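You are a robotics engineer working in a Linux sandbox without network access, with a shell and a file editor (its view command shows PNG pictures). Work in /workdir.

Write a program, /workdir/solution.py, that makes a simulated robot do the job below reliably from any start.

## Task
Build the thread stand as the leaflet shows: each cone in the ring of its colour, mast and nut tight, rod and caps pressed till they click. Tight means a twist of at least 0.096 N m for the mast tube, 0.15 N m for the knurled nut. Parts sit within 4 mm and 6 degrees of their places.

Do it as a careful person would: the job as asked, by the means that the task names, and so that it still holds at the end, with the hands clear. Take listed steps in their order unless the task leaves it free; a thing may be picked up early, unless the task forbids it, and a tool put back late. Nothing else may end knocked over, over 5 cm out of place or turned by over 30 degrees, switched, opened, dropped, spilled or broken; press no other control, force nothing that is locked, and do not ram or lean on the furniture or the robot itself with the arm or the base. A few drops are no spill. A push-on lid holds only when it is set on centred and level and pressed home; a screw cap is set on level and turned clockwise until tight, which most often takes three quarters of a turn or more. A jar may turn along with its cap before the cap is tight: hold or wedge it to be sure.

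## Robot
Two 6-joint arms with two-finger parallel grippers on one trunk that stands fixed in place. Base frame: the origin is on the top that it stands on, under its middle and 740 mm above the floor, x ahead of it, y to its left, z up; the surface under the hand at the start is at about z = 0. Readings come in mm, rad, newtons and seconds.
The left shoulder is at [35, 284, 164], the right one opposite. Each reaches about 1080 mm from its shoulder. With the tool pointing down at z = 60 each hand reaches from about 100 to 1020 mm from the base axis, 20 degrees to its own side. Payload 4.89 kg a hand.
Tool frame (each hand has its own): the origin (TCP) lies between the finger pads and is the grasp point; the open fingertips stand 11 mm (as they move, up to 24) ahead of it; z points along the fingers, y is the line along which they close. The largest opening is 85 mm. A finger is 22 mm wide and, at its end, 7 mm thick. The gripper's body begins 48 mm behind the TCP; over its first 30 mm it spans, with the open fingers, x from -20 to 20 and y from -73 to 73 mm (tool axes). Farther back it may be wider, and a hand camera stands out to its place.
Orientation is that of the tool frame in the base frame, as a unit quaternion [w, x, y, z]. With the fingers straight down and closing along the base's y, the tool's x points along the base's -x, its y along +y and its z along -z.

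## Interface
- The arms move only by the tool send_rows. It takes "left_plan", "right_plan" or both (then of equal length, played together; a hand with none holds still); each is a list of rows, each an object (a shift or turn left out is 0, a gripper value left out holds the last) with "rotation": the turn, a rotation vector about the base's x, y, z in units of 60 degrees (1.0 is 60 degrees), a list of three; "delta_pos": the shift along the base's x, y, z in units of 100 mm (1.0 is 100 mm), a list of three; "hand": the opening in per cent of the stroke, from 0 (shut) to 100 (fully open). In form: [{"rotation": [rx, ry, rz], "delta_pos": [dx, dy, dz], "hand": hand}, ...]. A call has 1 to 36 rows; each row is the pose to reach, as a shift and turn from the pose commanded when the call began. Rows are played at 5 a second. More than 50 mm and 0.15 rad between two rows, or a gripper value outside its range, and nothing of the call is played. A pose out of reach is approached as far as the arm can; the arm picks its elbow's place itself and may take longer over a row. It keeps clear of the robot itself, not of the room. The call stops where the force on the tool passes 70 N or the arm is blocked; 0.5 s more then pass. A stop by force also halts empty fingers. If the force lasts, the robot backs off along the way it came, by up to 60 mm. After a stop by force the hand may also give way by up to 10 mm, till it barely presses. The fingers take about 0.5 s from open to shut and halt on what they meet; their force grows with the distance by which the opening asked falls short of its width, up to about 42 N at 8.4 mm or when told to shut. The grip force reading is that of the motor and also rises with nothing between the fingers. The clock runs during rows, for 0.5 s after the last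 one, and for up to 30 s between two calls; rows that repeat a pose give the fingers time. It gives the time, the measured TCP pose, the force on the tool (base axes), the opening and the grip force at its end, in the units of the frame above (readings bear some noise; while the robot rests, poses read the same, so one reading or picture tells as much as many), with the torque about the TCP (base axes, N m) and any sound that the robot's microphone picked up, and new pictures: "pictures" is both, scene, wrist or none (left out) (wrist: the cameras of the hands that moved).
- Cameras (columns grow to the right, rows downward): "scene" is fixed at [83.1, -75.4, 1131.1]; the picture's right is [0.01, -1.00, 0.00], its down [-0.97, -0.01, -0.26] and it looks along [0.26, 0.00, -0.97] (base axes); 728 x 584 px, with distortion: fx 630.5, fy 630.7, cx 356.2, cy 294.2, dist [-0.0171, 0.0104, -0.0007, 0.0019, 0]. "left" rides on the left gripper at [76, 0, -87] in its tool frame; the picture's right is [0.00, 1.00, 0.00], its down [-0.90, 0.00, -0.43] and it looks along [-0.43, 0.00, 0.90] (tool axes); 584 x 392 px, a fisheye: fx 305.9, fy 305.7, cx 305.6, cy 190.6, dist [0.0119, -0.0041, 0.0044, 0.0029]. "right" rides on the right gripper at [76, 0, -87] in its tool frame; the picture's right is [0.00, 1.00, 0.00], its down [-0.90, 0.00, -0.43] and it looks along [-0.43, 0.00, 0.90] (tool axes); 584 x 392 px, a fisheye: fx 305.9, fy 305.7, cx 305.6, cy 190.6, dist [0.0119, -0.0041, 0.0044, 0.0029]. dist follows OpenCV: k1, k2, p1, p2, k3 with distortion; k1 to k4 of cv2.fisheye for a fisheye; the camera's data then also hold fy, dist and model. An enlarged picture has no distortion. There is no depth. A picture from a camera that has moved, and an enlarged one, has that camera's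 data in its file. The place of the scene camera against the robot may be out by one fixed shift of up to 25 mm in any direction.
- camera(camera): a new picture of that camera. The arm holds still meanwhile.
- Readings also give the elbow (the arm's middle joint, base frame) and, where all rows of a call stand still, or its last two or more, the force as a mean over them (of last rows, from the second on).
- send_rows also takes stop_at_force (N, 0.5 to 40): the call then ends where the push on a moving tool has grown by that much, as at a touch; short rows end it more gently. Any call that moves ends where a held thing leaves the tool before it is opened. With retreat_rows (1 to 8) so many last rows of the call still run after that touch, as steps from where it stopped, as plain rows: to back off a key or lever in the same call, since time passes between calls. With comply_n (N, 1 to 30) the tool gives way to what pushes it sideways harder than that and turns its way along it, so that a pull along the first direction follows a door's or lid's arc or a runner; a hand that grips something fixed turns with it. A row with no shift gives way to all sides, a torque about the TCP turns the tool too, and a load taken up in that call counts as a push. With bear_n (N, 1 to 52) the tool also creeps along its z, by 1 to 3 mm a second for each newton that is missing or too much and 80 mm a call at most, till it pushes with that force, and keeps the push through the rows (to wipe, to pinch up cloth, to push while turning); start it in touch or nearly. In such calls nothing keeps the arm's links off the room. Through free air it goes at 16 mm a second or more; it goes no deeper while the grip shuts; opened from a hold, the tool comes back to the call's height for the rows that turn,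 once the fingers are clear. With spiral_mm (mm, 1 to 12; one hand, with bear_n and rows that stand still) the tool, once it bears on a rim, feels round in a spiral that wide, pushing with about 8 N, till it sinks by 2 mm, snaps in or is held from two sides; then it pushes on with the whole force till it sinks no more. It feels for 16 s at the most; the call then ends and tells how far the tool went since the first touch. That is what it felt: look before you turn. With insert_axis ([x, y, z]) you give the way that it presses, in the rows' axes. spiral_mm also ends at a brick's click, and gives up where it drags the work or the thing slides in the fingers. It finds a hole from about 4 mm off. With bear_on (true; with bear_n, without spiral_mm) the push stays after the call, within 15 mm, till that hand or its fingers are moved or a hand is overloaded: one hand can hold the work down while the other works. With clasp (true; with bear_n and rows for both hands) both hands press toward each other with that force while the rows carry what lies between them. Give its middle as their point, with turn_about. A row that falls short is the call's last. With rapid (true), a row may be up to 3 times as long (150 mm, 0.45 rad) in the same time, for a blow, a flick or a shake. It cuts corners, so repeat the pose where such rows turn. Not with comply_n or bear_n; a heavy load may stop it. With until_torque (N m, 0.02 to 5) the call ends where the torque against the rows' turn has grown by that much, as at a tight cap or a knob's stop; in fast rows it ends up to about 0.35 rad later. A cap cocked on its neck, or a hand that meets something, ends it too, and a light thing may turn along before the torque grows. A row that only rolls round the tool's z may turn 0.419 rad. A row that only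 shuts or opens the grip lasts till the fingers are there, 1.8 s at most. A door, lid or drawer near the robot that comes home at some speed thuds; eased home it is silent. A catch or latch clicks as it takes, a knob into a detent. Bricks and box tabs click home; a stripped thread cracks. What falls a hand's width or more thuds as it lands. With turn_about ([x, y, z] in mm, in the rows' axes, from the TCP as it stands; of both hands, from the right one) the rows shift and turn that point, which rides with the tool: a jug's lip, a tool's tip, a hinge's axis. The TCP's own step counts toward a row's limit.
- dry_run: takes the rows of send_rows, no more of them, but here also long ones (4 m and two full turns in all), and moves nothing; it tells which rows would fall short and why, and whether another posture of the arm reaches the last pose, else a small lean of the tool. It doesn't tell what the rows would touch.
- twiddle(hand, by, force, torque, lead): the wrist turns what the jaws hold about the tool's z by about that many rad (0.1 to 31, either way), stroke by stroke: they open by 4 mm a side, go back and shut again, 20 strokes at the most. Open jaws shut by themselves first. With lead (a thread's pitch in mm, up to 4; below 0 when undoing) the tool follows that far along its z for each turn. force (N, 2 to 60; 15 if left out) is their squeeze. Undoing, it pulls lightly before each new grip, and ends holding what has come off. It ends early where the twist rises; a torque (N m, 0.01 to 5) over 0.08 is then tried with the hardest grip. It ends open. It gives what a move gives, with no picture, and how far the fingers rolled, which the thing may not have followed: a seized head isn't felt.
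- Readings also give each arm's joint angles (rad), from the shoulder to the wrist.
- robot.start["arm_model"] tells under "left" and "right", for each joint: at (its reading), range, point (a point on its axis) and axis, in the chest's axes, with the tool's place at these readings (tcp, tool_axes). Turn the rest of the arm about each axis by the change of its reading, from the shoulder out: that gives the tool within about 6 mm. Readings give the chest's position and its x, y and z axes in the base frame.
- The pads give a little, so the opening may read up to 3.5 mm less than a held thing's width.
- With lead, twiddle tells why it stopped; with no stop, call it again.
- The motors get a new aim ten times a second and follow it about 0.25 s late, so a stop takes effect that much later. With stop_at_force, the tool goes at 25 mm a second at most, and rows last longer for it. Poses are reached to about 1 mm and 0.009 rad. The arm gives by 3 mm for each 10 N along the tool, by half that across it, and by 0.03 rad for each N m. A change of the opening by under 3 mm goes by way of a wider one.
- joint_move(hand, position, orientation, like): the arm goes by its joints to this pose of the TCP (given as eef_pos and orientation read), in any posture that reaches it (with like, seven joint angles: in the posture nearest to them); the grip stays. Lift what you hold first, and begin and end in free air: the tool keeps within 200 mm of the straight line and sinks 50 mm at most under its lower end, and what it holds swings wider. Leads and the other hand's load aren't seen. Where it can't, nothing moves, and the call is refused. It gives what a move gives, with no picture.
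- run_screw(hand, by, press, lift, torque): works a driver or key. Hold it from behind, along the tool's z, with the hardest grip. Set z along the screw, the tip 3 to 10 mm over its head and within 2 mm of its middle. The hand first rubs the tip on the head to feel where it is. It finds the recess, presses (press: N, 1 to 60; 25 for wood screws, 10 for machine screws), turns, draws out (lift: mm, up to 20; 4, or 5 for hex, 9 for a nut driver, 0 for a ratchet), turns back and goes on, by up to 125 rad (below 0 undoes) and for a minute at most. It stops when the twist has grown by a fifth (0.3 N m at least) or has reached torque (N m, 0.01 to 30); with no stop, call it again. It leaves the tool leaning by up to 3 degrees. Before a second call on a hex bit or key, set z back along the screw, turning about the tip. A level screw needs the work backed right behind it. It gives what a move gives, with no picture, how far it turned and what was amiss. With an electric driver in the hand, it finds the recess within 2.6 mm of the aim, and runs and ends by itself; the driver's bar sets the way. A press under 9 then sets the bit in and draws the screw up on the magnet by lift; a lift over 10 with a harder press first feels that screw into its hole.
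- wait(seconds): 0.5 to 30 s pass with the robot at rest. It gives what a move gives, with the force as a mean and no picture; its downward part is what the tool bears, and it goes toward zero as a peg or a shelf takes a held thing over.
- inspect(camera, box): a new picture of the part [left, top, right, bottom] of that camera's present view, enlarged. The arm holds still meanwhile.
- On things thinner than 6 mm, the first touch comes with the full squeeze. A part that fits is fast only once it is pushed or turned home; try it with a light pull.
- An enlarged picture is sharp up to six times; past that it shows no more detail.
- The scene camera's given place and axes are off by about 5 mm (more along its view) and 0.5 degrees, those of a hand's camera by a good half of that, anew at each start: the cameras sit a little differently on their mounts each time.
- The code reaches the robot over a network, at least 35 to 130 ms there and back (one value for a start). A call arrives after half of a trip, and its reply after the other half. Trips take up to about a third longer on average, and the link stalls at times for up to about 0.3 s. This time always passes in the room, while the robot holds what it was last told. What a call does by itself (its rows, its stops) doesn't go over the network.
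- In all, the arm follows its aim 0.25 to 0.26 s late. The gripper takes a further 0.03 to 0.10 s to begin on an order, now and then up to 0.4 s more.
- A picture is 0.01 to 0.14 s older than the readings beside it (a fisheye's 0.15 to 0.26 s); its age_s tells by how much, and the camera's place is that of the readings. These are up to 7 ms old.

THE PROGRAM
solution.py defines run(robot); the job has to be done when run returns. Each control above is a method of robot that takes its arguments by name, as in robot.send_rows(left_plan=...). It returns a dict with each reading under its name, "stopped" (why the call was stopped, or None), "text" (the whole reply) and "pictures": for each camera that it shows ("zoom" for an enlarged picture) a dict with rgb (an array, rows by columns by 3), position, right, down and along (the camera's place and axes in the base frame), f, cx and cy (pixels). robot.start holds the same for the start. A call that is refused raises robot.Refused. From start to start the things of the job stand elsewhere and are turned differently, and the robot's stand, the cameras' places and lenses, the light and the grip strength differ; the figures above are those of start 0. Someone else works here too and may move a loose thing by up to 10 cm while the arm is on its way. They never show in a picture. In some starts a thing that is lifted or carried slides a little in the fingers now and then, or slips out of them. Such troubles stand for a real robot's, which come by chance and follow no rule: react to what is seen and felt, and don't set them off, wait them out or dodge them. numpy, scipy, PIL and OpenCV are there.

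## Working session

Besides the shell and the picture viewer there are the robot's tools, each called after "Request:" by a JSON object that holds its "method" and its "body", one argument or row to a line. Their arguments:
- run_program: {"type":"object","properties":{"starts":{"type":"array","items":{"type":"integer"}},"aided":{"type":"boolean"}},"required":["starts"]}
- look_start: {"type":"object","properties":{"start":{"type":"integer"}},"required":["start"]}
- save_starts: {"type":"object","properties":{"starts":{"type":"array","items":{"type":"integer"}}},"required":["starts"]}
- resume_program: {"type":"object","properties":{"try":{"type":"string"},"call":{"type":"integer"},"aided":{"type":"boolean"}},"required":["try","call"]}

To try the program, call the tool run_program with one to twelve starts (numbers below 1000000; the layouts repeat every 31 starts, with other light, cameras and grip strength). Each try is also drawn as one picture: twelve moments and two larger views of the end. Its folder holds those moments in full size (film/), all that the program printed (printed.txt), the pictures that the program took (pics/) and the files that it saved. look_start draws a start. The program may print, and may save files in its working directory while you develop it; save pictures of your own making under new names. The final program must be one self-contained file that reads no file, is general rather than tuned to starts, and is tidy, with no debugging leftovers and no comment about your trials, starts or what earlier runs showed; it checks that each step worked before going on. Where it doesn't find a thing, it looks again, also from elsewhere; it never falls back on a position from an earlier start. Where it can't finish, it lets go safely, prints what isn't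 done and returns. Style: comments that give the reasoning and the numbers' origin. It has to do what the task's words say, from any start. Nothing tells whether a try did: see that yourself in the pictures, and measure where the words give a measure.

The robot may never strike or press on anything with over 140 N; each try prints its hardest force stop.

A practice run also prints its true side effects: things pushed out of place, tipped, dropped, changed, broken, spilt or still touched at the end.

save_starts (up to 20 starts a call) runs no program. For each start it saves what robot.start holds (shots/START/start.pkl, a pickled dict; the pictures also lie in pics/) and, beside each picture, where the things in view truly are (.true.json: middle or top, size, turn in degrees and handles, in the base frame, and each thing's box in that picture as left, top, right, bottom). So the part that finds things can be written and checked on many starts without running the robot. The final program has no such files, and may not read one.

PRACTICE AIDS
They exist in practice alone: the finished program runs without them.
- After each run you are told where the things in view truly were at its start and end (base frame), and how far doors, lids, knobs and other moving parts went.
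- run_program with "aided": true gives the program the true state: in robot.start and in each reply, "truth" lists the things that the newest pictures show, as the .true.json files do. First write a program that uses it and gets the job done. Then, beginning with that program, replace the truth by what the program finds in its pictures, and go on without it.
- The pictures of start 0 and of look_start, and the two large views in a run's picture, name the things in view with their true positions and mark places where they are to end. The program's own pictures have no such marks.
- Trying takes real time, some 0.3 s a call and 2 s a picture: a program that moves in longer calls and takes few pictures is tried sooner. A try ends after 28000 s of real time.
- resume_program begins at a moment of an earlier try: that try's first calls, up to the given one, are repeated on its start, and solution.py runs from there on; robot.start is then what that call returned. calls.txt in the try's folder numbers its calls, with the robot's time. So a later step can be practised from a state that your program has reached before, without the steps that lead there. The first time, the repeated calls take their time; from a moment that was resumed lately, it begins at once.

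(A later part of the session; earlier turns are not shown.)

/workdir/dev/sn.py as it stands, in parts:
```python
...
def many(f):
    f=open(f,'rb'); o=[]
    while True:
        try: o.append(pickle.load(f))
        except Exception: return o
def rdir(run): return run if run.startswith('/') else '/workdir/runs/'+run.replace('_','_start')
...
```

Request:
{"method": "run_program", "body": {
  "starts": [62,35,36,38,39,41,43,45,49,55,58,59],
  "aided": true
}}

```text
start 62: the program ran to its end; ended at 2070 s after 1401 calls; force stops 0; side effects: none; picture: runs/021_start62/film.png
truly, at the start (base frame, mm): thread stand base middle [367.0, -70.0, 71.0], turned -90.0 degrees; felt pad middle [509.0, 397.0, 6.0], turned 0.0 degrees; cone holder middle [524.0, -491.0, 24.0], turned -10.0 degrees; thread cone middle [134.0, 179.0, 23.0], turned 58.0 degrees; felt pad middle [374.0, 84.0, 14.0], turned -16.0 degrees; cone holder middle [156.0, -302.0, 19.0], turned 66.0 degrees; thread cone middle [472.0, 142.0, 58.0], turned 77.0 degrees; felt pad middle [383.0, 423.0, 6.0], turned -98.0 degrees; cone holder middle [395.0, -410.0, 27.0], turned -31.0 degrees; thread cone middle [347.0, 234.0, 58.0], turned 60.0 degrees; felt pad middle [176.0, 349.0, 6.0], turned -121.0 degrees; cone holder middle [308.0, -303.0, 27.0], turned 83.0 degrees; thread cone middle [647.0, 213.0, 50.0], turned 88.0 degrees; thread guide middle [135.0, -163.0, 8.0], turned -74.0 degrees; spool cap middle [223.0, -51.0, 9.0], turned -23.0 degrees; spool cap middle [480.0, -572.0, 9.0], turned 60.0 degrees
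truly, at the end (base frame, mm): thread stand base middle [366.0, -70.0, 71.0], turned -90.0 degrees; felt pad middle [318.0, -23.0, 22.0], turned -63.0 degrees; cone holder middle [415.0, -117.0, 47.0], turned 54.0 degrees; thread cone middle [134.0, 179.0, 23.0], turned 58.0 degrees; felt pad middle [414.0, -23.0, 22.0], turned -33.0 degrees; cone holder middle [318.0, -22.0, 47.0], turned 88.0 degrees; thread cone middle [416.0, -115.0, 78.0], turned 55.0 degrees; felt pad middle [318.0, -118.0, 22.0], turned -172.0 degrees; cone holder middle [415.0, -22.0, 47.0], turned 31.0 degrees; thread cone middle [347.0, 234.0, 58.0], turned 60.0 degrees; felt pad middle [414.0, -119.0, 22.0], turned -152.0 degrees; cone holder middle [317.0, -118.0, 47.0], turned 104.0 degrees; thread cone middle [647.0, 213.0, 50.0], turned 88.0 degrees; thread guide middle [135.0, -163.0, 8.0], turned -74.0 degrees; spool cap middle [223.0, -51.0, 9.0], turned -23.0 degrees; spool cap middle [480.0, -572.0, 9.0], turned 60.0 degrees

start 35: the program ran to its end; ended at 1351 s after 925 calls; force stops 0; side effects: none; picture: runs/021_start35/film.png
truly, at the start (base frame, mm): thread stand base middle [379.0, -157.0, 71.0], turned -10.0 degrees; felt pad middle [500.0, 336.0, 6.0], turned -50.0 degrees; cone holder middle [139.0, -525.0, 19.0], turned -160.0 degrees; thread cone middle [341.0, 105.0, 58.0], turned 58.0 degrees; felt pad middle [584.0, 201.0, 6.0], turned -80.0 degrees; cone holder middle [199.0, -137.0, 19.0], turned -6.0 degrees; thread cone middle [432.0, 147.0, 58.0], turned 108.0 degrees; felt pad middle [534.0, 104.0, 11.0], turned 36.0 degrees; cone holder middle [203.0, -223.0, 19.0], turned 123.0 degrees; thread cone middle [141.0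, 272.0, 50.0], turned -13.0 degrees; felt pad middle [143.0, 159.0, 6.0], turned -83.0 degrees; cone holder middle [352.0, -408.0, 27.0], turned 84.0 degrees; thread cone middle [423.0, 27.0, 58.0], turned 9.0 degrees; thread guide middle [576.0, -484.0, 8.0], turned -81.0 degrees; spool cap middle [329.0, -651.0, 9.0], turned -175.0 degrees; spool cap middle [457.0, -617.0, 14.0], turned -69.0 degrees
truly, at the end (base frame, mm): thread stand base middle [379.0, -158.0, 71.0], turned -11.0 degrees; felt pad middle [322.0, -196.0, 22.0], turned -103.0 degrees; cone holder middle [436.0, -120.0, 47.0], turned -57.0 degrees; thread cone middle [341.0, -101.0, 78.0], turned 18.0 degrees; felt pad middle [436.0, -120.0, 22.0], turned -102.0 degrees; cone holder middle [340.0, -102.0, 47.0], turned -26.0 degrees; thread cone middle [436.0, -120.0, 78.0], turned 111.0 degrees; felt pad middle [417.0, -214.0, 22.0], turned 7.0 degrees; cone holder middle [417.0, -214.0, 47.0], turned 109.0 degrees; thread cone middle [323.0, -195.0, 78.0], turned -7.0 degrees; felt pad middle [341.0, -101.0, 22.0], turned -90.0 degrees; thread cone middle [418.0, -214.0, 78.0], turned -17.0 degrees; thread guide middle [379.0, -157.0, 245.0], turned -9.0 degrees; spool cap middle [435.0, -120.0, 138.0], turned -97.0 degrees; spool cap middle [341.0, -102.0, 138.0], turned 11.0 degrees; spool cap middle [417.0, -214.0, 138.0], turned 173.0 degrees

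start 36: the program ran to its end; ended at 653 s after 413 calls; force stops 0; side effects: none; picture: runs/021_start36/film.png
truly, at the start (base frame, mm): thread stand base middle [393.0, 58.0, 71.0], turned -83.0 degrees; felt pad middle [275.0, 242.0, 14.0], turned 14.0 degrees; cone holder middle [333.0, -434.0, 19.0], turned 124.0 degrees; thread cone middle [400.0, 328.0, 58.0], turned 96.0 degrees; felt pad middle [161.0, 259.0, 6.0], turned -52.0 degrees; cone holder middle [223.0, -267.0, 27.0], turned -110.0 degrees; thread cone middle [465.0, 144.0, 39.0], turned -16.0 degrees; felt pad middle [213.0, 510.0, 12.0], turned 150.0 degrees; cone holder middle [604.0, -210.0, 19.0], turned 87.0 degrees; thread cone middle [591.0, 441.0, 50.0], turned -87.0 degrees; felt pad middle [231.0, 366.0, 14.0], turned -87.0 degrees; cone holder middle [570.0, -330.0, 19.0], turned -177.0 degrees; thread cone middle [357.0, 470.0, 58.0], turned 92.0 degrees; thread guide middle [447.0, -138.0, 16.0], turned 90.0 degrees; spool cap middle [209.0, 3.0, 9.0], turned -84.0 degrees; spool cap middle [427.0, -431.0, 9.0], turned 170.0 degrees
truly, at the end (base frame, mm): thread stand base middle [393.0, 58.0, 71.0], turned -83.0 degrees; felt pad middle [351.0, 5.0, 22.0], turned -28.0 degrees; cone holder middle [333.0, -434.0, 19.0], turned 124.0 degrees; thread cone middle [400.0, 328.0, 58.0], turned 96.0 degrees; felt pad middle [162.0, -130.0, 6.0], turned -15.0 degrees; cone holder middle [223.0, -267.0, 27.0], turned -110.0 degrees; thread cone middle [465.0, 144.0, 39.0], turned -16.0 degrees; felt pad middle [435.0, 111.0, 62.0], turned 128.0 degrees; cone holder middle [604.0, -210.0, 19.0], turned 87.0 degrees; thread cone middle [591.0, 441.0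, 50.0], turned -87.0 degrees; felt pad middle [231.0, 366.0, 14.0], turned -87.0 degrees; cone holder middle [570.0, -330.0, 19.0], turned -177.0 degrees; thread cone middle [357.0, 470.0, 58.0], turned 92.0 degrees; thread guide middle [447.0, -138.0, 16.0], turned 90.0 degrees; spool cap middle [209.0, 3.0, 9.0], turned -84.0 degrees; spool cap middle [427.0, -431.0, 9.0], turned 170.0 degrees

start 38: the program ran to its end; ended at 1484 s after 1053 calls; force stops 0; side effects: none; picture: runs/021_start38/film.png
truly, at the start (base frame, mm): thread stand base middle [335.0, -14.0, 71.0], turned -92.0 degrees; cone holder middle [219.0, -170.0, 27.0], turned 100.0 degrees; thread cone middle [490.0, 276.0, 54.0], turned 135.0 degrees; felt pad middle [347.0, 236.0, 14.0], turned -10.0 degrees; cone holder middle [253.0, -292.0, 27.0], turned -163.0 degrees; thread cone middle [232.0, 458.0, 50.0], turned 57.0 degrees; felt pad middle [153.0, 271.0, 10.0], turned -85.0 degrees; thread cone middle [379.0, 338.0, 58.0], turned -151.0 degrees; felt pad middle [371.0, 133.0, 14.0], turned 101.0 degrees; cone holder middle [295.0, -193.0, 27.0], turned 88.0 degrees; thread cone middle [177.0, 28.0, 50.0], turned 26.0 degrees; thread guide middle [399.0, -248.0, 16.0], turned 78.0 degrees; spool cap middle [162.0, -265.0, 14.0], turned 71.0 degrees; spool cap middle [328.0, -537.0, 9.0], turned -161.0 degrees; spool cap middle [232.0, -403.0, 17.0], turned 71.0 degrees; spool cap middle [125.0, -114.0, 9.0], turned 49.0 degrees
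truly, at the end (base frame, mm): thread stand base middle [334.0, -14.0, 71.0], turned -92.0 degrees; felt pad middle [284.0, -61.0, 22.0], turned 25.0 degrees; cone holder middle [379.0, -65.0, 47.0], turned 116.0 degrees; thread cone middle [384.0, 31.0, 78.0], turned 129.0 degrees; felt pad middle [288.0, 35.0, 22.0], turned -44.0 degrees; cone holder middle [384.0, 32.0, 47.0], turned -137.0 degrees; thread cone middle [379.0, -65.0, 78.0], turned -36.0 degrees; felt pad middle [380.0, -65.0, 22.0], turned -70.0 degrees; cone holder middle [287.0, 35.0, 47.0], turned -137.0 degrees; thread cone middle [288.0, 35.0, 78.0], turned 158.0 degrees; felt pad middle [384.0, 31.0, 22.0], turned 108.0 degrees; thread cone middle [283.0, -61.0, 78.0], turned 16.0 degrees; thread guide middle [334.0, -14.0, 245.0], turned 89.0 degrees; spool cap middle [380.0, -64.0, 138.0], turned 82.0 degrees; spool cap middle [288.0, 36.0, 138.0], turned -61.0 degrees; spool cap middle [384.0, 32.0, 138.0], turned 144.0 degrees

start 39: the program ran to its end; ended at 1659 s after 1165 calls; force stops 0; side effects: none; picture: runs/021_start39/film.png
truly, at the start (base frame, mm): thread stand base middle [336.0, 63.0, 71.0], turned -90.0 degrees; felt pad middle [424.0, 228.0, 14.0], turned 65.0 degrees; cone holder middle [335.0, -239.0, 27.0], turned 172.0 degrees; thread cone middle [458.0, 523.0, 23.0], turned 159.0 degrees; felt pad middle [343.0, 509.0, 6.0], turned 4.0 degrees; cone holder middle [592.0, -394.0, 19.0], turned -83.0 degrees; thread cone middle [537.0, 408.0, 54.0], turned -91.0 degrees; felt pad middle [199.0, 219.0, 10.0], turned -88.0 degrees; cone holder middle [319.0, -453.0, 19.0], turned 154.0 degrees; thread cone middle [169.0, 314.0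, 50.0], turned -61.0 degrees; felt pad middle [221.0, 547.0, 6.0], turned -61.0 degrees; cone holder middle [269.0, -92.0, 19.0], turned 56.0 degrees; thread cone middle [332.0, 232.0, 58.0], turned 72.0 degrees; thread guide middle [447.0, -188.0, 16.0], turned 90.0 degrees; spool cap middle [617.0, -314.0, 9.0], turned -53.0 degrees; spool cap middle [253.0, -320.0, 17.0], turned 153.0 degrees
truly, at the end (base frame, mm): thread stand base middle [336.0, 63.0, 71.0], turned -90.0 degrees; felt pad middle [385.0, 111.0, 22.0], turned 33.0 degrees; thread cone middle [385.0, 113.0, 78.0], turned 63.0 degrees; felt pad middle [288.0, 112.0, 22.0], turned -59.0 degrees; cone holder middle [385.0, 111.0, 47.0], turned -30.0 degrees; thread cone middle [384.0, 16.0, 78.0], turned -144.0 degrees; felt pad middle [384.0, 15.0, 22.0], turned -97.0 degrees; thread cone middle [288.0, 113.0, 78.0], turned 10.0 degrees; felt pad middle [288.0, 16.0, 22.0], turned 126.0 degrees; cone holder middle [288.0, 16.0, 47.0], turned 59.0 degrees; thread cone middle [289.0, 16.0, 78.0], turned 11.0 degrees; thread guide middle [336.0, 62.0, 245.0], turned 92.0 degrees; spool cap middle [384.0, 111.0, 138.0], turned -8.0 degrees; spool cap middle [288.0, 112.0, 138.0], turned 106.0 degrees; spool cap middle [288.0, 16.0, 138.0], turned -132.0 degrees; spool cap middle [384.0, 15.0, 138.0], turned -33.0 degrees

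start 41: the program ran to its end; ended at 1721 s after 1331 calls; force stops 0; side effects: none; picture: runs/021_start41/film.png
truly, at the start (base frame, mm): thread stand base middle [427.0, -160.0, 71.0], turned -91.0 degrees; felt pad middle [278.0, 123.0, 14.0], turned -8.0 degrees; cone holder middle [350.0, -679.0, 19.0], turned 13.0 degrees; thread cone middle [380.0, 25.0, 58.0], turned -172.0 degrees; felt pad middle [265.0, -104.0, 6.0], turned 112.0 degrees; cone holder middle [147.0, -282.0, 19.0], turned -178.0 degrees; thread cone middle [325.0, 351.0, 50.0], turned -163.0 degrees; felt pad middle [381.0, 129.0, 14.0], turned -152.0 degrees; cone holder middle [540.0, -676.0, 19.0], turned 176.0 degrees; thread cone middle [273.0, 325.0, 23.0], turned 23.0 degrees; felt pad middle [563.0, 168.0, 6.0], turned -158.0 degrees; cone holder middle [289.0, -216.0, 19.0], turned -16.0 degrees; thread cone middle [121.0, 41.0, 23.0], turned 84.0 degrees; thread guide middle [384.0, -355.0, 16.0], turned -76.0 degrees; spool cap middle [182.0, -222.0, 9.0], turned -175.0 degrees; spool cap middle [416.0, -571.0, 17.0], turned -146.0 degrees
truly, at the end (base frame, mm): thread stand base middle [428.0, -156.0, 71.0], turned -90.0 degrees; felt pad middle [379.0, -204.0, 22.0], turned -20.0 degrees; thread cone middle [474.0, -109.0, 78.0], turned 166.0 degrees; felt pad middle [379.0, -108.0, 22.0], turned 77.0 degrees; thread cone middle [477.0, -204.0, 78.0], turned 138.0 degrees; felt pad middle [476.0, -108.0, 22.0], turned -134.0 degrees; cone holder middle [476.0, -204.0, 47.0], turned -117.0 degrees; thread cone middle [379.0, -108.0, 78.0], turned -76.0 degrees; felt pad middle [476.0, -204.0, 22.0], turned 157.0 degrees; cone holder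 middle [380.0, -205.0, 47.0], turned -13.0 degrees; thread cone middle [379.0, -204.0, 78.0], turned 125.0 degrees; thread guide middle [429.0, -156.0, 245.0], turned -87.0 degrees; spool cap middle [380.0, -204.0, 138.0], turned 169.0 degrees; spool cap middle [379.0, -108.0, 138.0], turned -72.0 degrees; spool cap middle [475.0, -107.0, 138.0], turned 8.0 degrees; spool cap middle [476.0, -203.0, 138.0], turned 112.0 degrees

start 43: the program ran to its end; ended at 1563 s after 975 calls; force stops 0; side effects: none; picture: runs/021_start43/film.png
truly, at the start (base frame, mm): thread stand base middle [356.0, 47.0, 71.0], turned 169.0 degrees; felt pad middle [263.0, 425.0, 14.0], turned -134.0 degrees; cone holder middle [370.0, -98.0, 23.0], turned -2.0 degrees; thread cone middle [422.0, 403.0, 58.0], turned -4.0 degrees; felt pad middle [291.0, 213.0, 14.0], turned -139.0 degrees; cone holder middle [649.0, -370.0, 19.0], turned 81.0 degrees; thread cone middle [175.0, 501.0, 50.0], turned 175.0 degrees; felt pad middle [215.0, 332.0, 12.0], turned -10.0 degrees; cone holder middle [375.0, -305.0, 27.0], turned 106.0 degrees; thread cone middle [150.0, 237.0, 50.0], turned 75.0 degrees; felt pad middle [569.0, 470.0, 6.0], turned 65.0 degrees; cone holder middle [345.0, -404.0, 27.0], turned 128.0 degrees; thread cone middle [557.0, 378.0, 50.0], turned 175.0 degrees; thread guide middle [360.0, -197.0, 16.0], turned -90.0 degrees; spool cap middle [168.0, 19.0, 9.0], turned 1.0 degrees; spool cap middle [229.0, -391.0, 17.0], turned -1.0 degrees
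truly, at the end (base frame, mm): thread stand base middle [356.0, 47.0, 71.0], turned 169.0 degrees; felt pad middle [300.0, 9.0, 22.0], turned 120.0 degrees; cone holder middle [300.0, 9.0, 47.0], turned 6.0 degrees; thread cone middle [394.0, -8.0, 78.0], turned -59.0 degrees; felt pad middle [318.0, 103.0, 22.0], turned -159.0 degrees; cone holder middle [412.0, 84.0, 47.0], turned 138.0 degrees; thread cone middle [300.0, 9.0, 78.0], turned 75.0 degrees; felt pad middle [394.0, -10.0, 22.0], turned 5.0 degrees; cone holder middle [393.0, -9.0, 47.0], turned 109.0 degrees; thread cone middle [413.0, 85.0, 78.0], turned 55.0 degrees; felt pad middle [412.0, 85.0, 22.0], turned -31.0 degrees; thread cone middle [317.0, 105.0, 78.0], turned 133.0 degrees; thread guide middle [355.0, 47.0, 245.0], turned -99.0 degrees; spool cap middle [318.0, 103.0, 138.0], turned 20.0 degrees; spool cap middle [394.0, -9.0, 138.0], turned 64.0 degrees; spool cap middle [300.0, 9.0, 138.0], turned 135.0 degrees

start 45: the program ran to its end; ended at 1396 s after 968 calls; force stops 0; side effects: none; picture: runs/021_start45/film.png
truly, at the start (base frame, mm): thread stand base middle [374.0, 118.0, 71.0], turned -93.0 degrees; felt pad middle [367.0, 300.0, 14.0], turned -128.0 degrees; cone holder middle [229.0, 192.0, 19.0], turned 118.0 degrees; thread cone middle [349.0, 392.0, 58.0], turned -14.0 degrees; felt pad middle [208.0, 434.0, 11.0], turned -31.0 degrees; cone holder middle [609.0, -177.0, 19.0], turned -162.0 degrees; thread cone middle [618.0, 515.0, 50.0], turned -30.0 degrees; felt pad middle [174.0, 564.0, 6.0], turned -60.0 degrees; cone holder middle [334.0, -379.0, 19.0], turned 74.0 degrees; thread cone middle [384.0, 555.0, 58.0], turned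 -2.0 degrees; felt pad middle [265.0, 263.0, 12.0], turned 4.0 degrees; cone holder middle [235.0, -189.0, 27.0], turned 170.0 degrees; thread cone middle [539.0, 443.0, 54.0], turned 95.0 degrees; thread guide middle [447.0, -88.0, 16.0], turned 90.0 degrees; spool cap middle [134.0, -276.0, 9.0], turned -71.0 degrees; spool cap middle [98.0, -181.0, 9.0], turned 68.0 degrees
truly, at the end (base frame, mm): thread stand base middle [373.0, 118.0, 71.0], turned -93.0 degrees; felt pad middle [328.0, 168.0, 22.0], turned -164.0 degrees; cone holder middle [329.0, 168.0, 47.0], turned 115.0 degrees; thread cone middle [424.0, 164.0, 78.0], turned -32.0 degrees; felt pad middle [419.0, 67.0, 22.0], turned -109.0 degrees; thread cone middle [418.0, 67.0, 78.0], turned -106.0 degrees; felt pad middle [424.0, 163.0, 22.0], turned -129.0 degrees; cone holder middle [423.0, 163.0, 47.0], turned 143.0 degrees; thread cone middle [328.0, 168.0, 78.0], turned -83.0 degrees; felt pad middle [322.0, 72.0, 22.0], turned -6.0 degrees; cone holder middle [323.0, 72.0, 47.0], turned -170.0 degrees; thread cone middle [324.0, 72.0, 78.0], turned 92.0 degrees; thread guide middle [373.0, 118.0, 245.0], turned 90.0 degrees; spool cap middle [419.0, 67.0, 138.0], turned -57.0 degrees; spool cap middle [328.0, 168.0, 138.0], turned 51.0 degrees; spool cap middle [424.0, 163.0, 138.0], turned -44.0 degrees

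start 49: the program ran to its end; ended at 2040 s after 1276 calls; force stops 0; side effects: none; picture: runs/021_start49/film.png
truly, at the start (base frame, mm): thread stand base middle [376.0, 46.0, 71.0], turned -95.0 degrees; felt pad middle [443.0, 524.0, 6.0], turned -19.0 degrees; cone holder middle [156.0, -243.0, 19.0], turned 84.0 degrees; thread cone middle [574.0, 395.0, 23.0], turned 82.0 degrees; felt pad middle [313.0, 234.0, 14.0], turned 157.0 degrees; cone holder middle [134.0, -41.0, 19.0], turned 145.0 degrees; thread cone middle [421.0, 248.0, 58.0], turned 171.0 degrees; felt pad middle [369.0, 378.0, 14.0], turned 53.0 degrees; cone holder middle [213.0, -328.0, 25.0], turned -59.0 degrees; thread cone middle [168.0, 322.0, 50.0], turned -170.0 degrees; felt pad middle [272.0, 527.0, 6.0], turned 121.0 degrees; cone holder middle [346.0, -332.0, 27.0], turned 136.0 degrees; thread cone middle [213.0, 94.0, 50.0], turned -21.0 degrees; thread guide middle [426.0, -171.0, 16.0], turned -102.0 degrees; spool cap middle [312.0, -118.0, 17.0], turned -59.0 degrees; spool cap middle [263.0, -190.0, 17.0], turned -82.0 degrees
truly, at the end (base frame, mm): thread stand base middle [375.0, 46.0, 71.0], turned -94.0 degrees; felt pad middle [324.0, 1.0, 22.0], turned -128.0 degrees; cone holder middle [331.0, 98.0, 47.0], turned 100.0 degrees; thread cone middle [426.0, 91.0, 78.0], turned -28.0 degrees; felt pad middle [331.0, 98.0, 22.0], turned 142.0 degrees; cone holder middle [323.0, 1.0, 47.0], turned 130.0 degrees; thread cone middle [419.0, -6.0, 78.0], turned 136.0 degrees; felt pad middle [420.0, -5.0, 22.0], turned 3.0 degrees; thread cone middle [331.0, 97.0, 78.0], turned 145.0 degrees; felt pad middle [427.0, 90.0, 22.0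], turned 52.0 degrees; thread cone middle [324.0, 2.0, 78.0], turned -40.0 degrees; thread guide middle [376.0, 46.0, 245.0], turned -93.0 degrees; spool cap middle [324.0, 1.0, 138.0], turned -41.0 degrees; spool cap middle [419.0, -6.0, 138.0], turned -69.0 degrees; spool cap middle [331.0, 97.0, 138.0], turned 79.0 degrees; spool cap middle [427.0, 90.0, 138.0], turned -109.0 degrees

start 55: the program ran to its end; ended at 874 s after 629 calls; force stops 0; side effects: stand holder3 is still touched; picture: runs/021_start55/film.png
truly, at the start (base frame, mm): thread stand base middle [347.0, -63.0, 71.0], turned -89.0 degrees; felt pad middle [80.0, 136.0, 6.0], turned 1.0 degrees; cone holder middle [395.0, -275.0, 27.0], turned 20.0 degrees; thread cone middle [485.0, 226.0, 58.0], turned -134.0 degrees; felt pad middle [178.0, -6.0, 6.0], turned 107.0 degrees; cone holder middle [191.0, -88.0, 19.0], turned 107.0 degrees; thread cone middle [598.0, 286.0, 50.0], turned 59.0 degrees; felt pad middle [181.0, 125.0, 6.0], turned 101.0 degrees; cone holder middle [299.0, -401.0, 27.0], turned 138.0 degrees; thread cone middle [339.0, 434.0, 50.0], turned -5.0 degrees; felt pad middle [456.0, 383.0, 11.0], turned -18.0 degrees; cone holder middle [86.0, -535.0, 19.0], turned -118.0 degrees; thread cone middle [424.0, 108.0, 58.0], turned -60.0 degrees; thread guide middle [234.0, -253.0, 16.0], turned 36.0 degrees; spool cap middle [419.0, -391.0, 17.0], turned -80.0 degrees; spool cap middle [380.0, -599.0, 9.0], turned -133.0 degrees
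truly, at the end (base frame, mm): thread stand base middle [347.0, -64.0, 71.0], turned -88.0 degrees; felt pad middle [298.0, -18.0, 22.0], turned -30.0 degrees; cone holder middle [396.0, -111.0, 47.0], turned 30.0 degrees; thread cone middle [485.0, 226.0, 58.0], turned -134.0 degrees; felt pad middle [301.0, -113.0, 22.0], turned 97.0 degrees; cone holder middle [300.0, -112.0, 47.0], turned 91.0 degrees; thread cone middle [598.0, 286.0, 50.0], turned 59.0 degrees; felt pad middle [396.0, -110.0, 22.0], turned 109.0 degrees; cone holder middle [298.0, -17.0, 47.0], turned -148.0 degrees; thread cone middle [339.0, 434.0, 50.0], turned -5.0 degrees; felt pad middle [393.0, -14.0, 22.0], turned -93.0 degrees; cone holder middle [87.0, -536.0, 55.0], turned -120.0 degrees; thread cone middle [424.0, 108.0, 58.0], turned -60.0 degrees; thread guide middle [234.0, -253.0, 16.0], turned 36.0 degrees; spool cap middle [419.0, -391.0, 17.0], turned -80.0 degrees; spool cap middle [380.0, -599.0, 9.0], turned -133.0 degrees

start 58: the program ran to its end; ended at 1490 s after 949 calls; force stops 1, the hardest at 70 N; side effects: none; picture: runs/021_start58/film.png
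truly, at the start (base frame, mm): thread stand base middle [333.0, -177.0, 71.0], turned 171.0 degrees; felt pad middle [140.0, 178.0, 6.0], turned 87.0 degrees; cone holder middle [229.0, -20.0, 27.0], turned 18.0 degrees; thread cone middle [669.0, 122.0, 50.0], turned -175.0 degrees; felt pad middle [160.0, -187.0, 6.0], turned 155.0 degrees; cone holder middle [138.0, -530.0, 19.0], turned 106.0 degrees; thread cone middle [454.0, 27.0, 58.0], turned -7.0 degrees; felt pad middle [229.0, 327.0, 6.0], turned -176.0 degrees; cone holder middle [659.0, -501.0, 19.0], turned 81.0 degrees; thread cone middle [334.0, 331.0, 23.0], turned 178.0 degrees; felt pad middle [285.0, 112.0, 14.0], turned 110.0 degrees; cone holder middle [562.0, -464.0, 19.0], turned -121.0 degrees; thread cone middle [190.0, 92.0, 54.0], turned 133.0 degrees; thread guide middle [447.0, -388.0, 16.0], turned 90.0 degrees; spool cap middle [488.0, -167.0, 9.0], turned 158.0 degrees; spool cap middle [177.0, -392.0, 9.0], turned 155.0 degrees
truly, at the end (base frame, mm): thread stand base middle [333.0, -177.0, 71.0], turned 171.0 degrees; felt pad middle [374.0, -232.0, 22.0], turned 112.0 degrees; cone holder middle [388.0, -137.0, 47.0], turned 51.0 degrees; thread cone middle [375.0, -232.0, 78.0], turned 148.0 degrees; felt pad middle [279.0, -218.0, 22.0], turned 127.0 degrees; thread cone middle [278.0, -218.0, 78.0], turned -32.0 degrees; felt pad middle [294.0, -123.0, 22.0], turned 176.0 degrees; thread cone middle [388.0, -137.0, 78.0], turned 145.0 degrees; felt pad middle [387.0, -137.0, 22.0], turned 136.0 degrees; thread cone middle [294.0, -123.0, 78.0], turned 121.0 degrees; thread guide middle [333.0, -178.0, 245.0], turned 85.0 degrees; spool cap middle [388.0, -137.0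, 138.0], turned 148.0 degrees; spool cap middle [374.0, -232.0, 138.0], turned -167.0 degrees; spool cap middle [293.0, -122.0, 138.0], turned 87.0 degrees; spool cap middle [279.0, -217.0, 138.0], turned 90.0 degrees; mast tube middle [333.0, -177.0, 91.0], turned 142.0 degrees

start 59: the program ran to its end; ended at 1089 s after 787 calls; force stops 0; side effects: stand holder2 is still touched; picture: runs/021_start59/film.png
truly, at the start (base frame, mm): thread stand base middle [268.0, 190.0, 71.0], turned -90.0 degrees; felt pad middle [356.0, 698.0, 6.0], turned -25.0 degrees; cone holder middle [422.0, 150.0, 19.0], turned 52.0 degrees; thread cone middle [299.0, 446.0, 58.0], turned 155.0 degrees; felt pad middle [355.0, 363.0, 14.0], turned 21.0 degrees; cone holder middle [203.0, -177.0, 27.0], turned -1.0 degrees; thread cone middle [188.0, 538.0, 58.0], turned -124.0 degrees; felt pad middle [204.0, 443.0, 14.0], turned -2.0 degrees; cone holder middle [365.0, -116.0, 27.0], turned -90.0 degrees; thread cone middle [233.0, 638.0, 54.0], turned -110.0 degrees; felt pad middle [113.0, 247.0, 6.0], turned 3.0 degrees; cone holder middle [450.0, -285.0, 19.0], turned -87.0 degrees; thread cone middle [425.0, 277.0, 50.0], turned 19.0 degrees; thread guide middle [383.0, -7.0, 16.0], turned 92.0 degrees; spool cap middle [93.0, -134.0, 9.0], turned 103.0 degrees; spool cap middle [274.0, -287.0, 9.0], turned -158.0 degrees
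truly, at the end (base frame, mm): thread stand base middle [266.0, 190.0, 71.0], turned -90.0 degrees; felt pad middle [315.0, 238.0, 22.0], turned -98.0 degrees; cone holder middle [314.0, 142.0, 47.0], turned 45.0 degrees; thread cone middle [299.0, 446.0, 58.0], turned 155.0 degrees; felt pad middle [218.0, 238.0, 22.0], turned 12.0 degrees; cone holder middle [219.0, 238.0, 47.0], turned 45.0 degrees; thread cone middle [188.0, 538.0, 58.0], turned -124.0 degrees; felt pad middle [314.0, 141.0, 22.0], turned -78.0 degrees; cone holder middle [235.0, 141.0, 206.0], turned -120.0 degrees; thread cone middle [233.0, 639.0, 54.0], turned -110.0 degrees; felt pad middle [218.0, 142.0, 22.0], turned -4.0 degrees; cone holder middle [315.0, 238.0, 47.0], turned -15.0 degrees; thread cone middle [425.0, 277.0, 50.0], turned 19.0 degrees; thread guide middle [383.0, -7.0, 16.0], turned 92.0 degrees; spool cap middle [93.0, -134.0, 9.0], turned 103.0 degrees; spool cap middle [274.0, -287.0, 9.0], turned -158.0 degrees
```

```bash
cd /workdir
cat > dev/sum.sh <<'E'
#!/bin/bash
# short summary of a batch: dev/sum.sh 021
for d in /workdir/runs/$1_*; do echo "== ${d##*start}: $(grep -c 'is in place' $d/out.txt) $(grep -E 'END' $d/out.txt) $(grep -E '^The thread|^Stopped|CRASH' $d/out.txt | cut -c1-60 | tr '\n' ' ')"; grep -E '^setback|could not|STOPPED send|Error' $d/out.txt | sed 's/^setback: //; s/^the //' | cut -c1-70 | uniq -c | sed 's/^ *1 //; s/^ *//' | tr '\n' '|'; echo; done
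E
chmod +x dev/sum.sh; dev/sum.sh 021; cat /tmp/pt_a.txt /tmp/pt_b.txt | grep -E "setback|FAIL|Error" | cut -c1-300; cat /tmp/pt_a.txt /tmp/pt_b.txt | grep -c "left 0"
```

```text
== 35: 20 [925 1351s] END wall 2276 cpu 107 The thread stand is built. 
red cone has moved between two pictures|
== 36: 3 [413 653s] END wall 1022 cpu 112 Stopped: nine attempts failed. Not in place: pad, pad, holde 
fingers shut at 0 mm, not on the pad|left arm fell short of a pose|2 pad is not to be made out in the fingers|pad met something on its way down|pad is not to be made out in the fingers|pad met something on its way down|pad is not to be made out in the fingers|pad met something on its way down|pad is not to be made out in the fingers|pad met something on its way down|
== 38: 20 [1053 1484s] END wall 2509 cpu 127 The thread stand is built. 
[183 336s] STOPPED send_rows stopped in row 8 (right hand): the held t|pad slipped out of the fingers|pad is no longer where it was|fingers shut at 0 mm, not on the holder|
== 39: 20 [1165 1659s] END wall 2801 cpu 200 The thread stand is built. 
left camera finds no viewpoint|no hand can get at the pad|2 red cone and its pin do not come into line|
== 41: 19 [1331 1721s] END wall 2673 cpu 135 Stopped: nine attempts failed. Not in place: nut [1331 1721s] CRASH Traceback (most recent call last): 
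fingers shut at 0 mm, not on the pad|rod sticks 4 mm short of its seat|guide went down beside its pin|[993 1319s] STOPPED send_rows stopped in row 9 (left hand): the held t|nut slipped out of the fingers|7 nut went down beside its pin|[1329 1718s] STOPPED send_rows stopped in row 3 (right hand): the held|nut slipped out of the fingers|raise RuntimeError('dev limit')|RuntimeError: dev limit|
== 43: 20 [975 1563s] END wall 2393 cpu 155 The thread stand is built. 
7 pad has moved between two pictures|pad is no longer where it was|
== 45: 20 [968 1396s] END wall 2271 cpu 109 The thread stand is built. 

== 49: 20 [1276 2040s] END wall 3189 cpu 329 The thread stand is built. 
[472 709s] STOPPED send_rows stopped in row 9 (right hand): the held t|holder slipped out of the fingers|holder is no longer where it was|3 holder has moved between two pictures|holder is no longer where it was|[778 1256s] STOPPED send_rows stopped in row 3 (right hand): the held |yellow cone slipped out of the fingers|2 red cone and its pin do not come into line|no hand can get at the cap|
== 55: 8 [629 874s] END wall 1254 cpu 77 Stopped: nine attempts failed. Not in place: holder, red con [629 874s] CRASH Traceback (most recent call last): 
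mast does not go on its pin|fingers met something on their way to the pad|11 right arm fell short of a pose|raise RuntimeError('dev limit')|RuntimeError: dev limit|
== 58: 20 [949 1490s] END wall 2298 cpu 118 The thread stand is built. 
[198 362s] STOPPED send_rows stopped in row 1 (left hand): the force o|fingers shut at 38 mm, not on the pad|cap is no longer where it was|rod is no longer where it was|
== 59: 8 [787 1089s] END wall 1550 cpu 154 [787 1089s] CRASH Traceback (most recent call last): 
3 pad has moved between two pictures|right hand cannot get at the pad|pad has moved between two pictures|fingers shut at 0 mm, not on the pad|no room for the left hand at its goal|pad is no longer where it was|fingers met something on their way to the holder|[703 988s] STOPPED send_rows stopped in row 8 (left hand): the held th|holder slipped out of the fingers|holder has moved between two pictures|2 right arm fell short of a pose|raise RuntimeError('dev limit')|RuntimeError: dev limit|
== 62: 9 [1401 2070s] END wall 2735 cpu 357 Stopped: nine attempts failed. Not in place: red cone, teal  
teal cone is not on its pin|no teal cone is to be seen|cap is no longer where it was|5 no teal cone is to be seen|teal cone is no longer where it was|
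31
```

```bash
cd /workdir; cat > dev/ctx.sh <<'E'
#!/bin/bash
# dev/ctx.sh 021_36 pattern before after [max]
grep -m ${5:-1} -B $3 -A $4 -E "$2" /workdir/runs/${1/_/_start}/out.txt | sed -E 's/^\[([0-9]+) [0-9]+s\]/\1/; s/, /,/g' | cut -c1-${W:-170}
E
chmod +x dev/ctx.sh; dev/ctx.sh 021_36 "fell short" 16 14; echo ----; dev/ctx.sh 021_55 "fell short" 10 4; echo ---; dev/ctx.sh 021_59 "fell short" 12 4
```

```text
280 fit_base 1v s0.88 d[0.2,-0.0,-0.1] 
280 inspect_seat pad[436,111,61] t0 m0.58 m0.58 d[0.7,-0.1,38.8] yaw-0.3 
pad is in place
280 plan_grasp None 
280 plan_grasp None 
280 plan_grasp None 
280 plan_grasp None 
280 plan_grasp None 
280 plan_grasp None 
280 plan_grasp None 
280 plan_grasp None 
280 plan_grasp pad left c12 lean15 open75 direct=True 
285 take_in nut[152,143,7] t1 m0.90; pad[151,345,6] t1 m0.80; pad[276,242,14] t0 m0.79 
285 plan_grasp pad left c33 lean46 open75 direct=True 
289 pin_down pad[151,345,5] t0 m0.83 d[-0.2,0.1,-0.7] 
289 plan_grasp pad left c31 lean45 open75 direct=True 
setback: the left arm fell short of a pose
293 plan_grasp None 
293 plan_grasp None 
293 plan_grasp None 
293 plan_grasp None 
293 plan_grasp None 
293 plan_grasp None 
293 plan_grasp None 
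293 plan_grasp None 
293 plan_grasp pad left c4 lean0 open75 direct=True 
298 take_in pad[276,242,14] t1 m0.85 
298 plan_grasp pad left c3 lean1 open75 direct=True 
302 pin_down pad[275,242,15] t0 m0.89 d[-0.0,-0.1,0.5] 
302 plan_grasp pad left c1 lean0 open75 direct=True 
305 line F8 free short[0.3,-0.3,0.6] F[0.0,-0.2,-0.8] 
----
571 line F5 free short[-0.7,0.9,0.8] F[0.5,0.2,-0.3] foot z59.5 w35.3 
573 fit_base 1v s0.95 d[-0.3,-0.1,-0.4] 
579 fit_base 1v s0.97 d[0.4,0.4,0.3] 
579 inspect_seat holder[299,-18,49] t0 m0.91 m0.91 d[0.4,-0.5,1.6] yaw-15.0 
holder is in place
579 plan_grasp holder right c43 lean45 open59 direct=True 
583 take_in holder[87,-536,19] t0 m0.97 
583 plan_grasp holder right c38 lean45 open59 direct=True 
587 pin_down holder[87,-536,20] t0 m0.96 d[0.0,0.1,0.9] 
587 plan_grasp holder right c36 lean45 open59 direct=True 
setback: the right arm fell short of a pose
591 plan_grasp holder right c56 lean30 open59 direct=True 
596 take_in holder[87,-535,19] t0 m0.96 
596 plan_grasp holder right c57 lean30 open59 direct=True 
603 pin_down holder[87,-536,20] t0 m0.95 d[-0.1,-0.3,1.0] 
---
754 inspect_seat holder[314,237,48] t0 m0.92 m0.92 d[0.8,0.1,-0.6] yaw-15.1 
holder is in place
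754 plan_grasp holder right c3 lean2 open59 direct=True 
759 take_in guide[382,-8,14] t1 m0.77; holder[337,-39,27] t1 m0.67 
759 plan_grasp holder right c1 lean1 open59 direct=True 
763 pin_down holder[334,-39,32] t16 m0.60 d[-2.2,0.4,4.6] 
763 plan_grasp holder right c6 lean16 open59 direct=True 
768 line F8 free short[-0.0,-0.3,0.1] F[0.7,-0.5,-0.2] 
769 close_on holder w37.1 off[-0.2,-0.3,0.4] F[0.5,0.5,-0.9] 
776 measure_hold m0.80 foot[1.4,-0.2,38.8] d[1.5,-0.2,0.5] axis[-2.6,-3.0] 
777 fit_base 1v s0.97 d[0.5,0.1,0.1] 
778 measure_pin place 2 d[-0.1,0.0,0.1] 
setback: the right arm fell short of a pose
784 measure_hold m0.95 foot[3.4,0.1,38.0] d[2.1,0.3,-0.9] axis[-4.5,-3.6] 
785 fit_base 1v s0.95 d[-0.2,0.3,0.1] 
786 measure_pin place 2 d[0.1,0.1,0.1] 
setback: the right arm fell short of a pose
```

```bash
cd /workdir && export OMP_NUM_THREADS=1 OPENBLAS_NUM_THREADS=1 && cat > dev/calls.py <<'E'
# dev/calls.py RUN_START from to [v]: list calls
import sys,re; sys.path.insert(0,'/workdir/dev')
from sn import *
run,a,b=sys.argv[1],int(sys.argv[2]),int(sys.argv[3])
for n,name,k,r in many(rdir(run)+'/calls.pkl'):
    if a<=n<=b:
        h='left' if 'left_plan' in k or 'left' in k.values() else 'right'
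        plan=k.get(h+'_plan'); o={q:v for q,v in k.items() if 'plan' not in q}
        t=r['text'] if name=='dry_run' else ' '.join(l for l in r['text'].splitlines() if 'reach' in l or 'stopped' in l)
        print(n,name,h[0],plan and (len(plan),(100*np.array(plan[-1]['delta_pos'])).round(1),plan[0].get('hand')),o or '',r.get(h+'_eef_pos',''),r.get(h+'_ft_force',''),r.get(h+'_grip_width',''),np.delete(r[h+'_joint angles'],2) if h+'_joint angles' in r and len(sys.argv)>4 else '',t[:330])
E
python3 dev/calls.py 021_36 290 293 v; echo; python3 dev/calls.py 021_55 588 591 v; python3 dev/calls.py 021_55 604 622 v| cut -c1-420; echo; python3 dev/calls.py 021_59 779 782 v
```

```text
290 dry_run l (3, array([-1.5,  1. , -0.1]), None)      every row is in reach
291 send_rows l (3, array([-1.5,  1. , -0.1]), 88.58823529411765)  [168.2, 224.5, 138.1] [-1.4, -0.4, -0.1] 75.1 [ 0.87 -0.1   2.24  1.44  1.96 -0.41] 
292 send_rows l (33, array([ -16. ,  114.9, -115. ]), None) {'stop_at_force': 8} [154.6, 316.9, 45.9] [0.6, 0.0, -0.4] 75.1 [ 0.7  -0.13  2.61  1.84  2.07 -0.57] left hand out of reach, approached as far as the arm can: row 28 (row 28: the arm would meet the robot's body; short by 7.0 mm and 0.0 rad)
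293 send_rows l (7, array([ 12. , -89.9,  90.4]), None)  [166.8, 226.2, 135.7] [0.7, 0.0, -0.3] 75.1 [ 0.88 -0.1   2.25  1.45  1.96 -0.41] 

588 dry_run r (3, array([-0.1,  1.1,  0.1]), None)      every row is in reach
589 send_rows r (3, array([-0.1,  1.1,  0.1]), 69.41176470588235)  [183.7, -587.0, 142.1] [-0.1, -0.5, -0.2] 59.3 [-1.1  -0.15  2.28  1.44  1.99 -0.46] 
590 send_rows r (29, array([ -90.2,   47.2, -101.6]), None) {'stop_at_force': 8} [115.3, -549.9, 63.1] [-0.4, 0.1, 0.1] 59.3 [-1.26 -0.2   2.6   1.78  2.09 -0.61] right hand out of reach, approached as far as the arm can: row 23 (row 23: the arm would meet the robot's body; short by 4.0 mm and 0.0 rad)
591 send_rows r (6, array([ 67.8, -35.3,  76.3]), None)  [182.4, -587.1, 142.0] [-0.5, 1.0, 0.0] 59.3 [-1.1  -0.16  2.29  1.45  2.   -0.47] 
604 dry_run r (3, array([-2.5,  2.2, -0.2]), None)      every row is in reach
605 send_rows r (3, array([-2.5,  2.2, -0.2]), 69.41176470588235)  [128.0, -586.3, 142.5] [-0.4, -0.3, -0.1] 59.4 [-1.53 -0.45  2.42  1.54  1.88  2.56] 
606 send_rows r (24, array([ -37.3,   45.2, -100.9]), None) {'stop_at_force': 8} [95.7, -547.6, 56.4] [0.6, 0.0, 0.1] 59.4 [-1.67 -0.48  2.7   1.83  1.93  2.43] right hand out of reach, approached as far as the arm can: row 21 (row 21: the arm would meet the robot's body; short by 3.0 mm and 0.0 rad)
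607 send_rows r (5, array([ 31. , -37.4,  83.9]), None)  [126.3, -585.6, 140.0] [-0.6, 1.4, 0.0] 59.4 [-1.53 -0.46  2.43  1.54  1.88  2.56] 
608 dry_run r (22, array([-39.4,  -6.8, 128.4]), None)      every row is in reach
609 send_rows r (22, array([-39.4,  -6.8, 128.4]), 100.0)  [87.2, -589.9, 270.7] [0.1, 0.0, 0.0] 85.1 [-2.1  -0.82  2.21  1.22  1.67 -0.52] 
610 wait r None {'seconds': 0.5} [87.2, -589.8, 270.6] [-0.3, 0.8, 0.1] 85.1 [-2.1  -0.82  2.21  1.22  1.67 -0.53] 
611 inspect r None {'camera': 'right', 'box': [221, 33, 385, 197]}     
612 dry_run r (27, array([  -6.6,  -11.7, -127. ]), None)      every row is in reach
613 send_rows r (23, array([  -7.8,  -14.1, -112.9]), 69.41176470588235)  [80.0, -604.8, 156.2] [0.1, -0.2, -0.6] 59.1 [-2.   -0.48  2.38  1.44  1.73  2.48] 
614 send_rows r (4, array([  1.3,   2.5, -14.1]), 69.41176470588235)  [81.0, -603.3, 142.9] [-0.5, 0.6, 0.4] 59.1 [-2.   -0.44  2.4   1.47  1.73  2.84] 
615 wait r None {'seconds': 0.5} [81.0, -603.3, 142.9] [0.1, -0.5, -0.4] 59.1 [-2.   -0.44  2.4   1.47  1.73  2.84] 
616 inspect r None {'camera': 'right', 'box': [262, 97, 349, 188]}     
617 dry_run r (3, array([-0.9,  0.7, -0.2]), None)      every row is in reach
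618 send_rows r (3, array([-0.9,  0.7, -0.2]), 69.41176470588235)  [80.2, -602.1, 142.1] [0.3, 0.3, 0.1] 59.1 [-2.   -0.43  2.4   1.46  1.74  2.85] 
619 send_rows r (24, array([   5.8,   57.5, -100.6]), None) {'stop_at_force': 8} [86.0, -545.1, 41.6] [0.4, -0.2, -0.6] 59.1 [-2.09 -0.45  2.71  1.77  1.78  2.78] 
620 send_rows r (1, array([0., 0., 0.]), 0.0)  [85.8, -545.2, 41.7] [0.9, 0.9, 0.6] 36.0 [-2.09 -0.45  2.71  1.77  1.78  2.78] 
621 send_rows r (3, array([ 0.,  0., 45.]), None)  [85.7, -545.7, 82.1] [-0.2, -6.2, -1.7] 35.6 [-2.09 -0.57  2.63  1.58  1.77  2.77] right hand out of reach, approached as far as the arm can: row 3 (row 3: the arm would meet the robot's body; short by 5.0 mm and 0.0 rad)
622 send_rows r (4, array([ 0. ,  0. , 76.5]), None)  [85.6, -545.8, 82.1] [0.2, -5.2, -1.5] 35.6 [-2.09 -0.57  2.63  1.58  1.77  2.77] right hand out of reach, approached as far as the arm can: row 1 (row 1: the arm would meet the robot's body; short by 19.0 mm and 0.0 rad)

779 send_rows r (2, array([-45.2,  -3.4,   0. ]), None)  [224.7, 143.2, 226.0] [0.0, 0.5, -0.7] 36.7 [1.08 0.24 1.61 1.84 1.63 0.95] right hand out of reach, approached as far as the arm can: row 2 (row 2: the arm would meet the other arm; short by 9.0 mm and 0.017 rad)
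780 dry_run r (4, array([37.1, -2.7, -0. ]), None)      every row is in reach
781 send_rows r (4, array([37.1, -2.7, -0. ]), None)  [262.0, 141.1, 225.9] [0.7, -1.0, 0.0] 36.7 [1.03 0.27 1.57 1.81 1.64 1.15] 
782 wait r None {'seconds': 0.5} [262.1, 141.1, 225.5] [0.2, -0.2, 0.0] 36.7 [1.03 0.27 1.57 1.81 1.64 1.15] 
```

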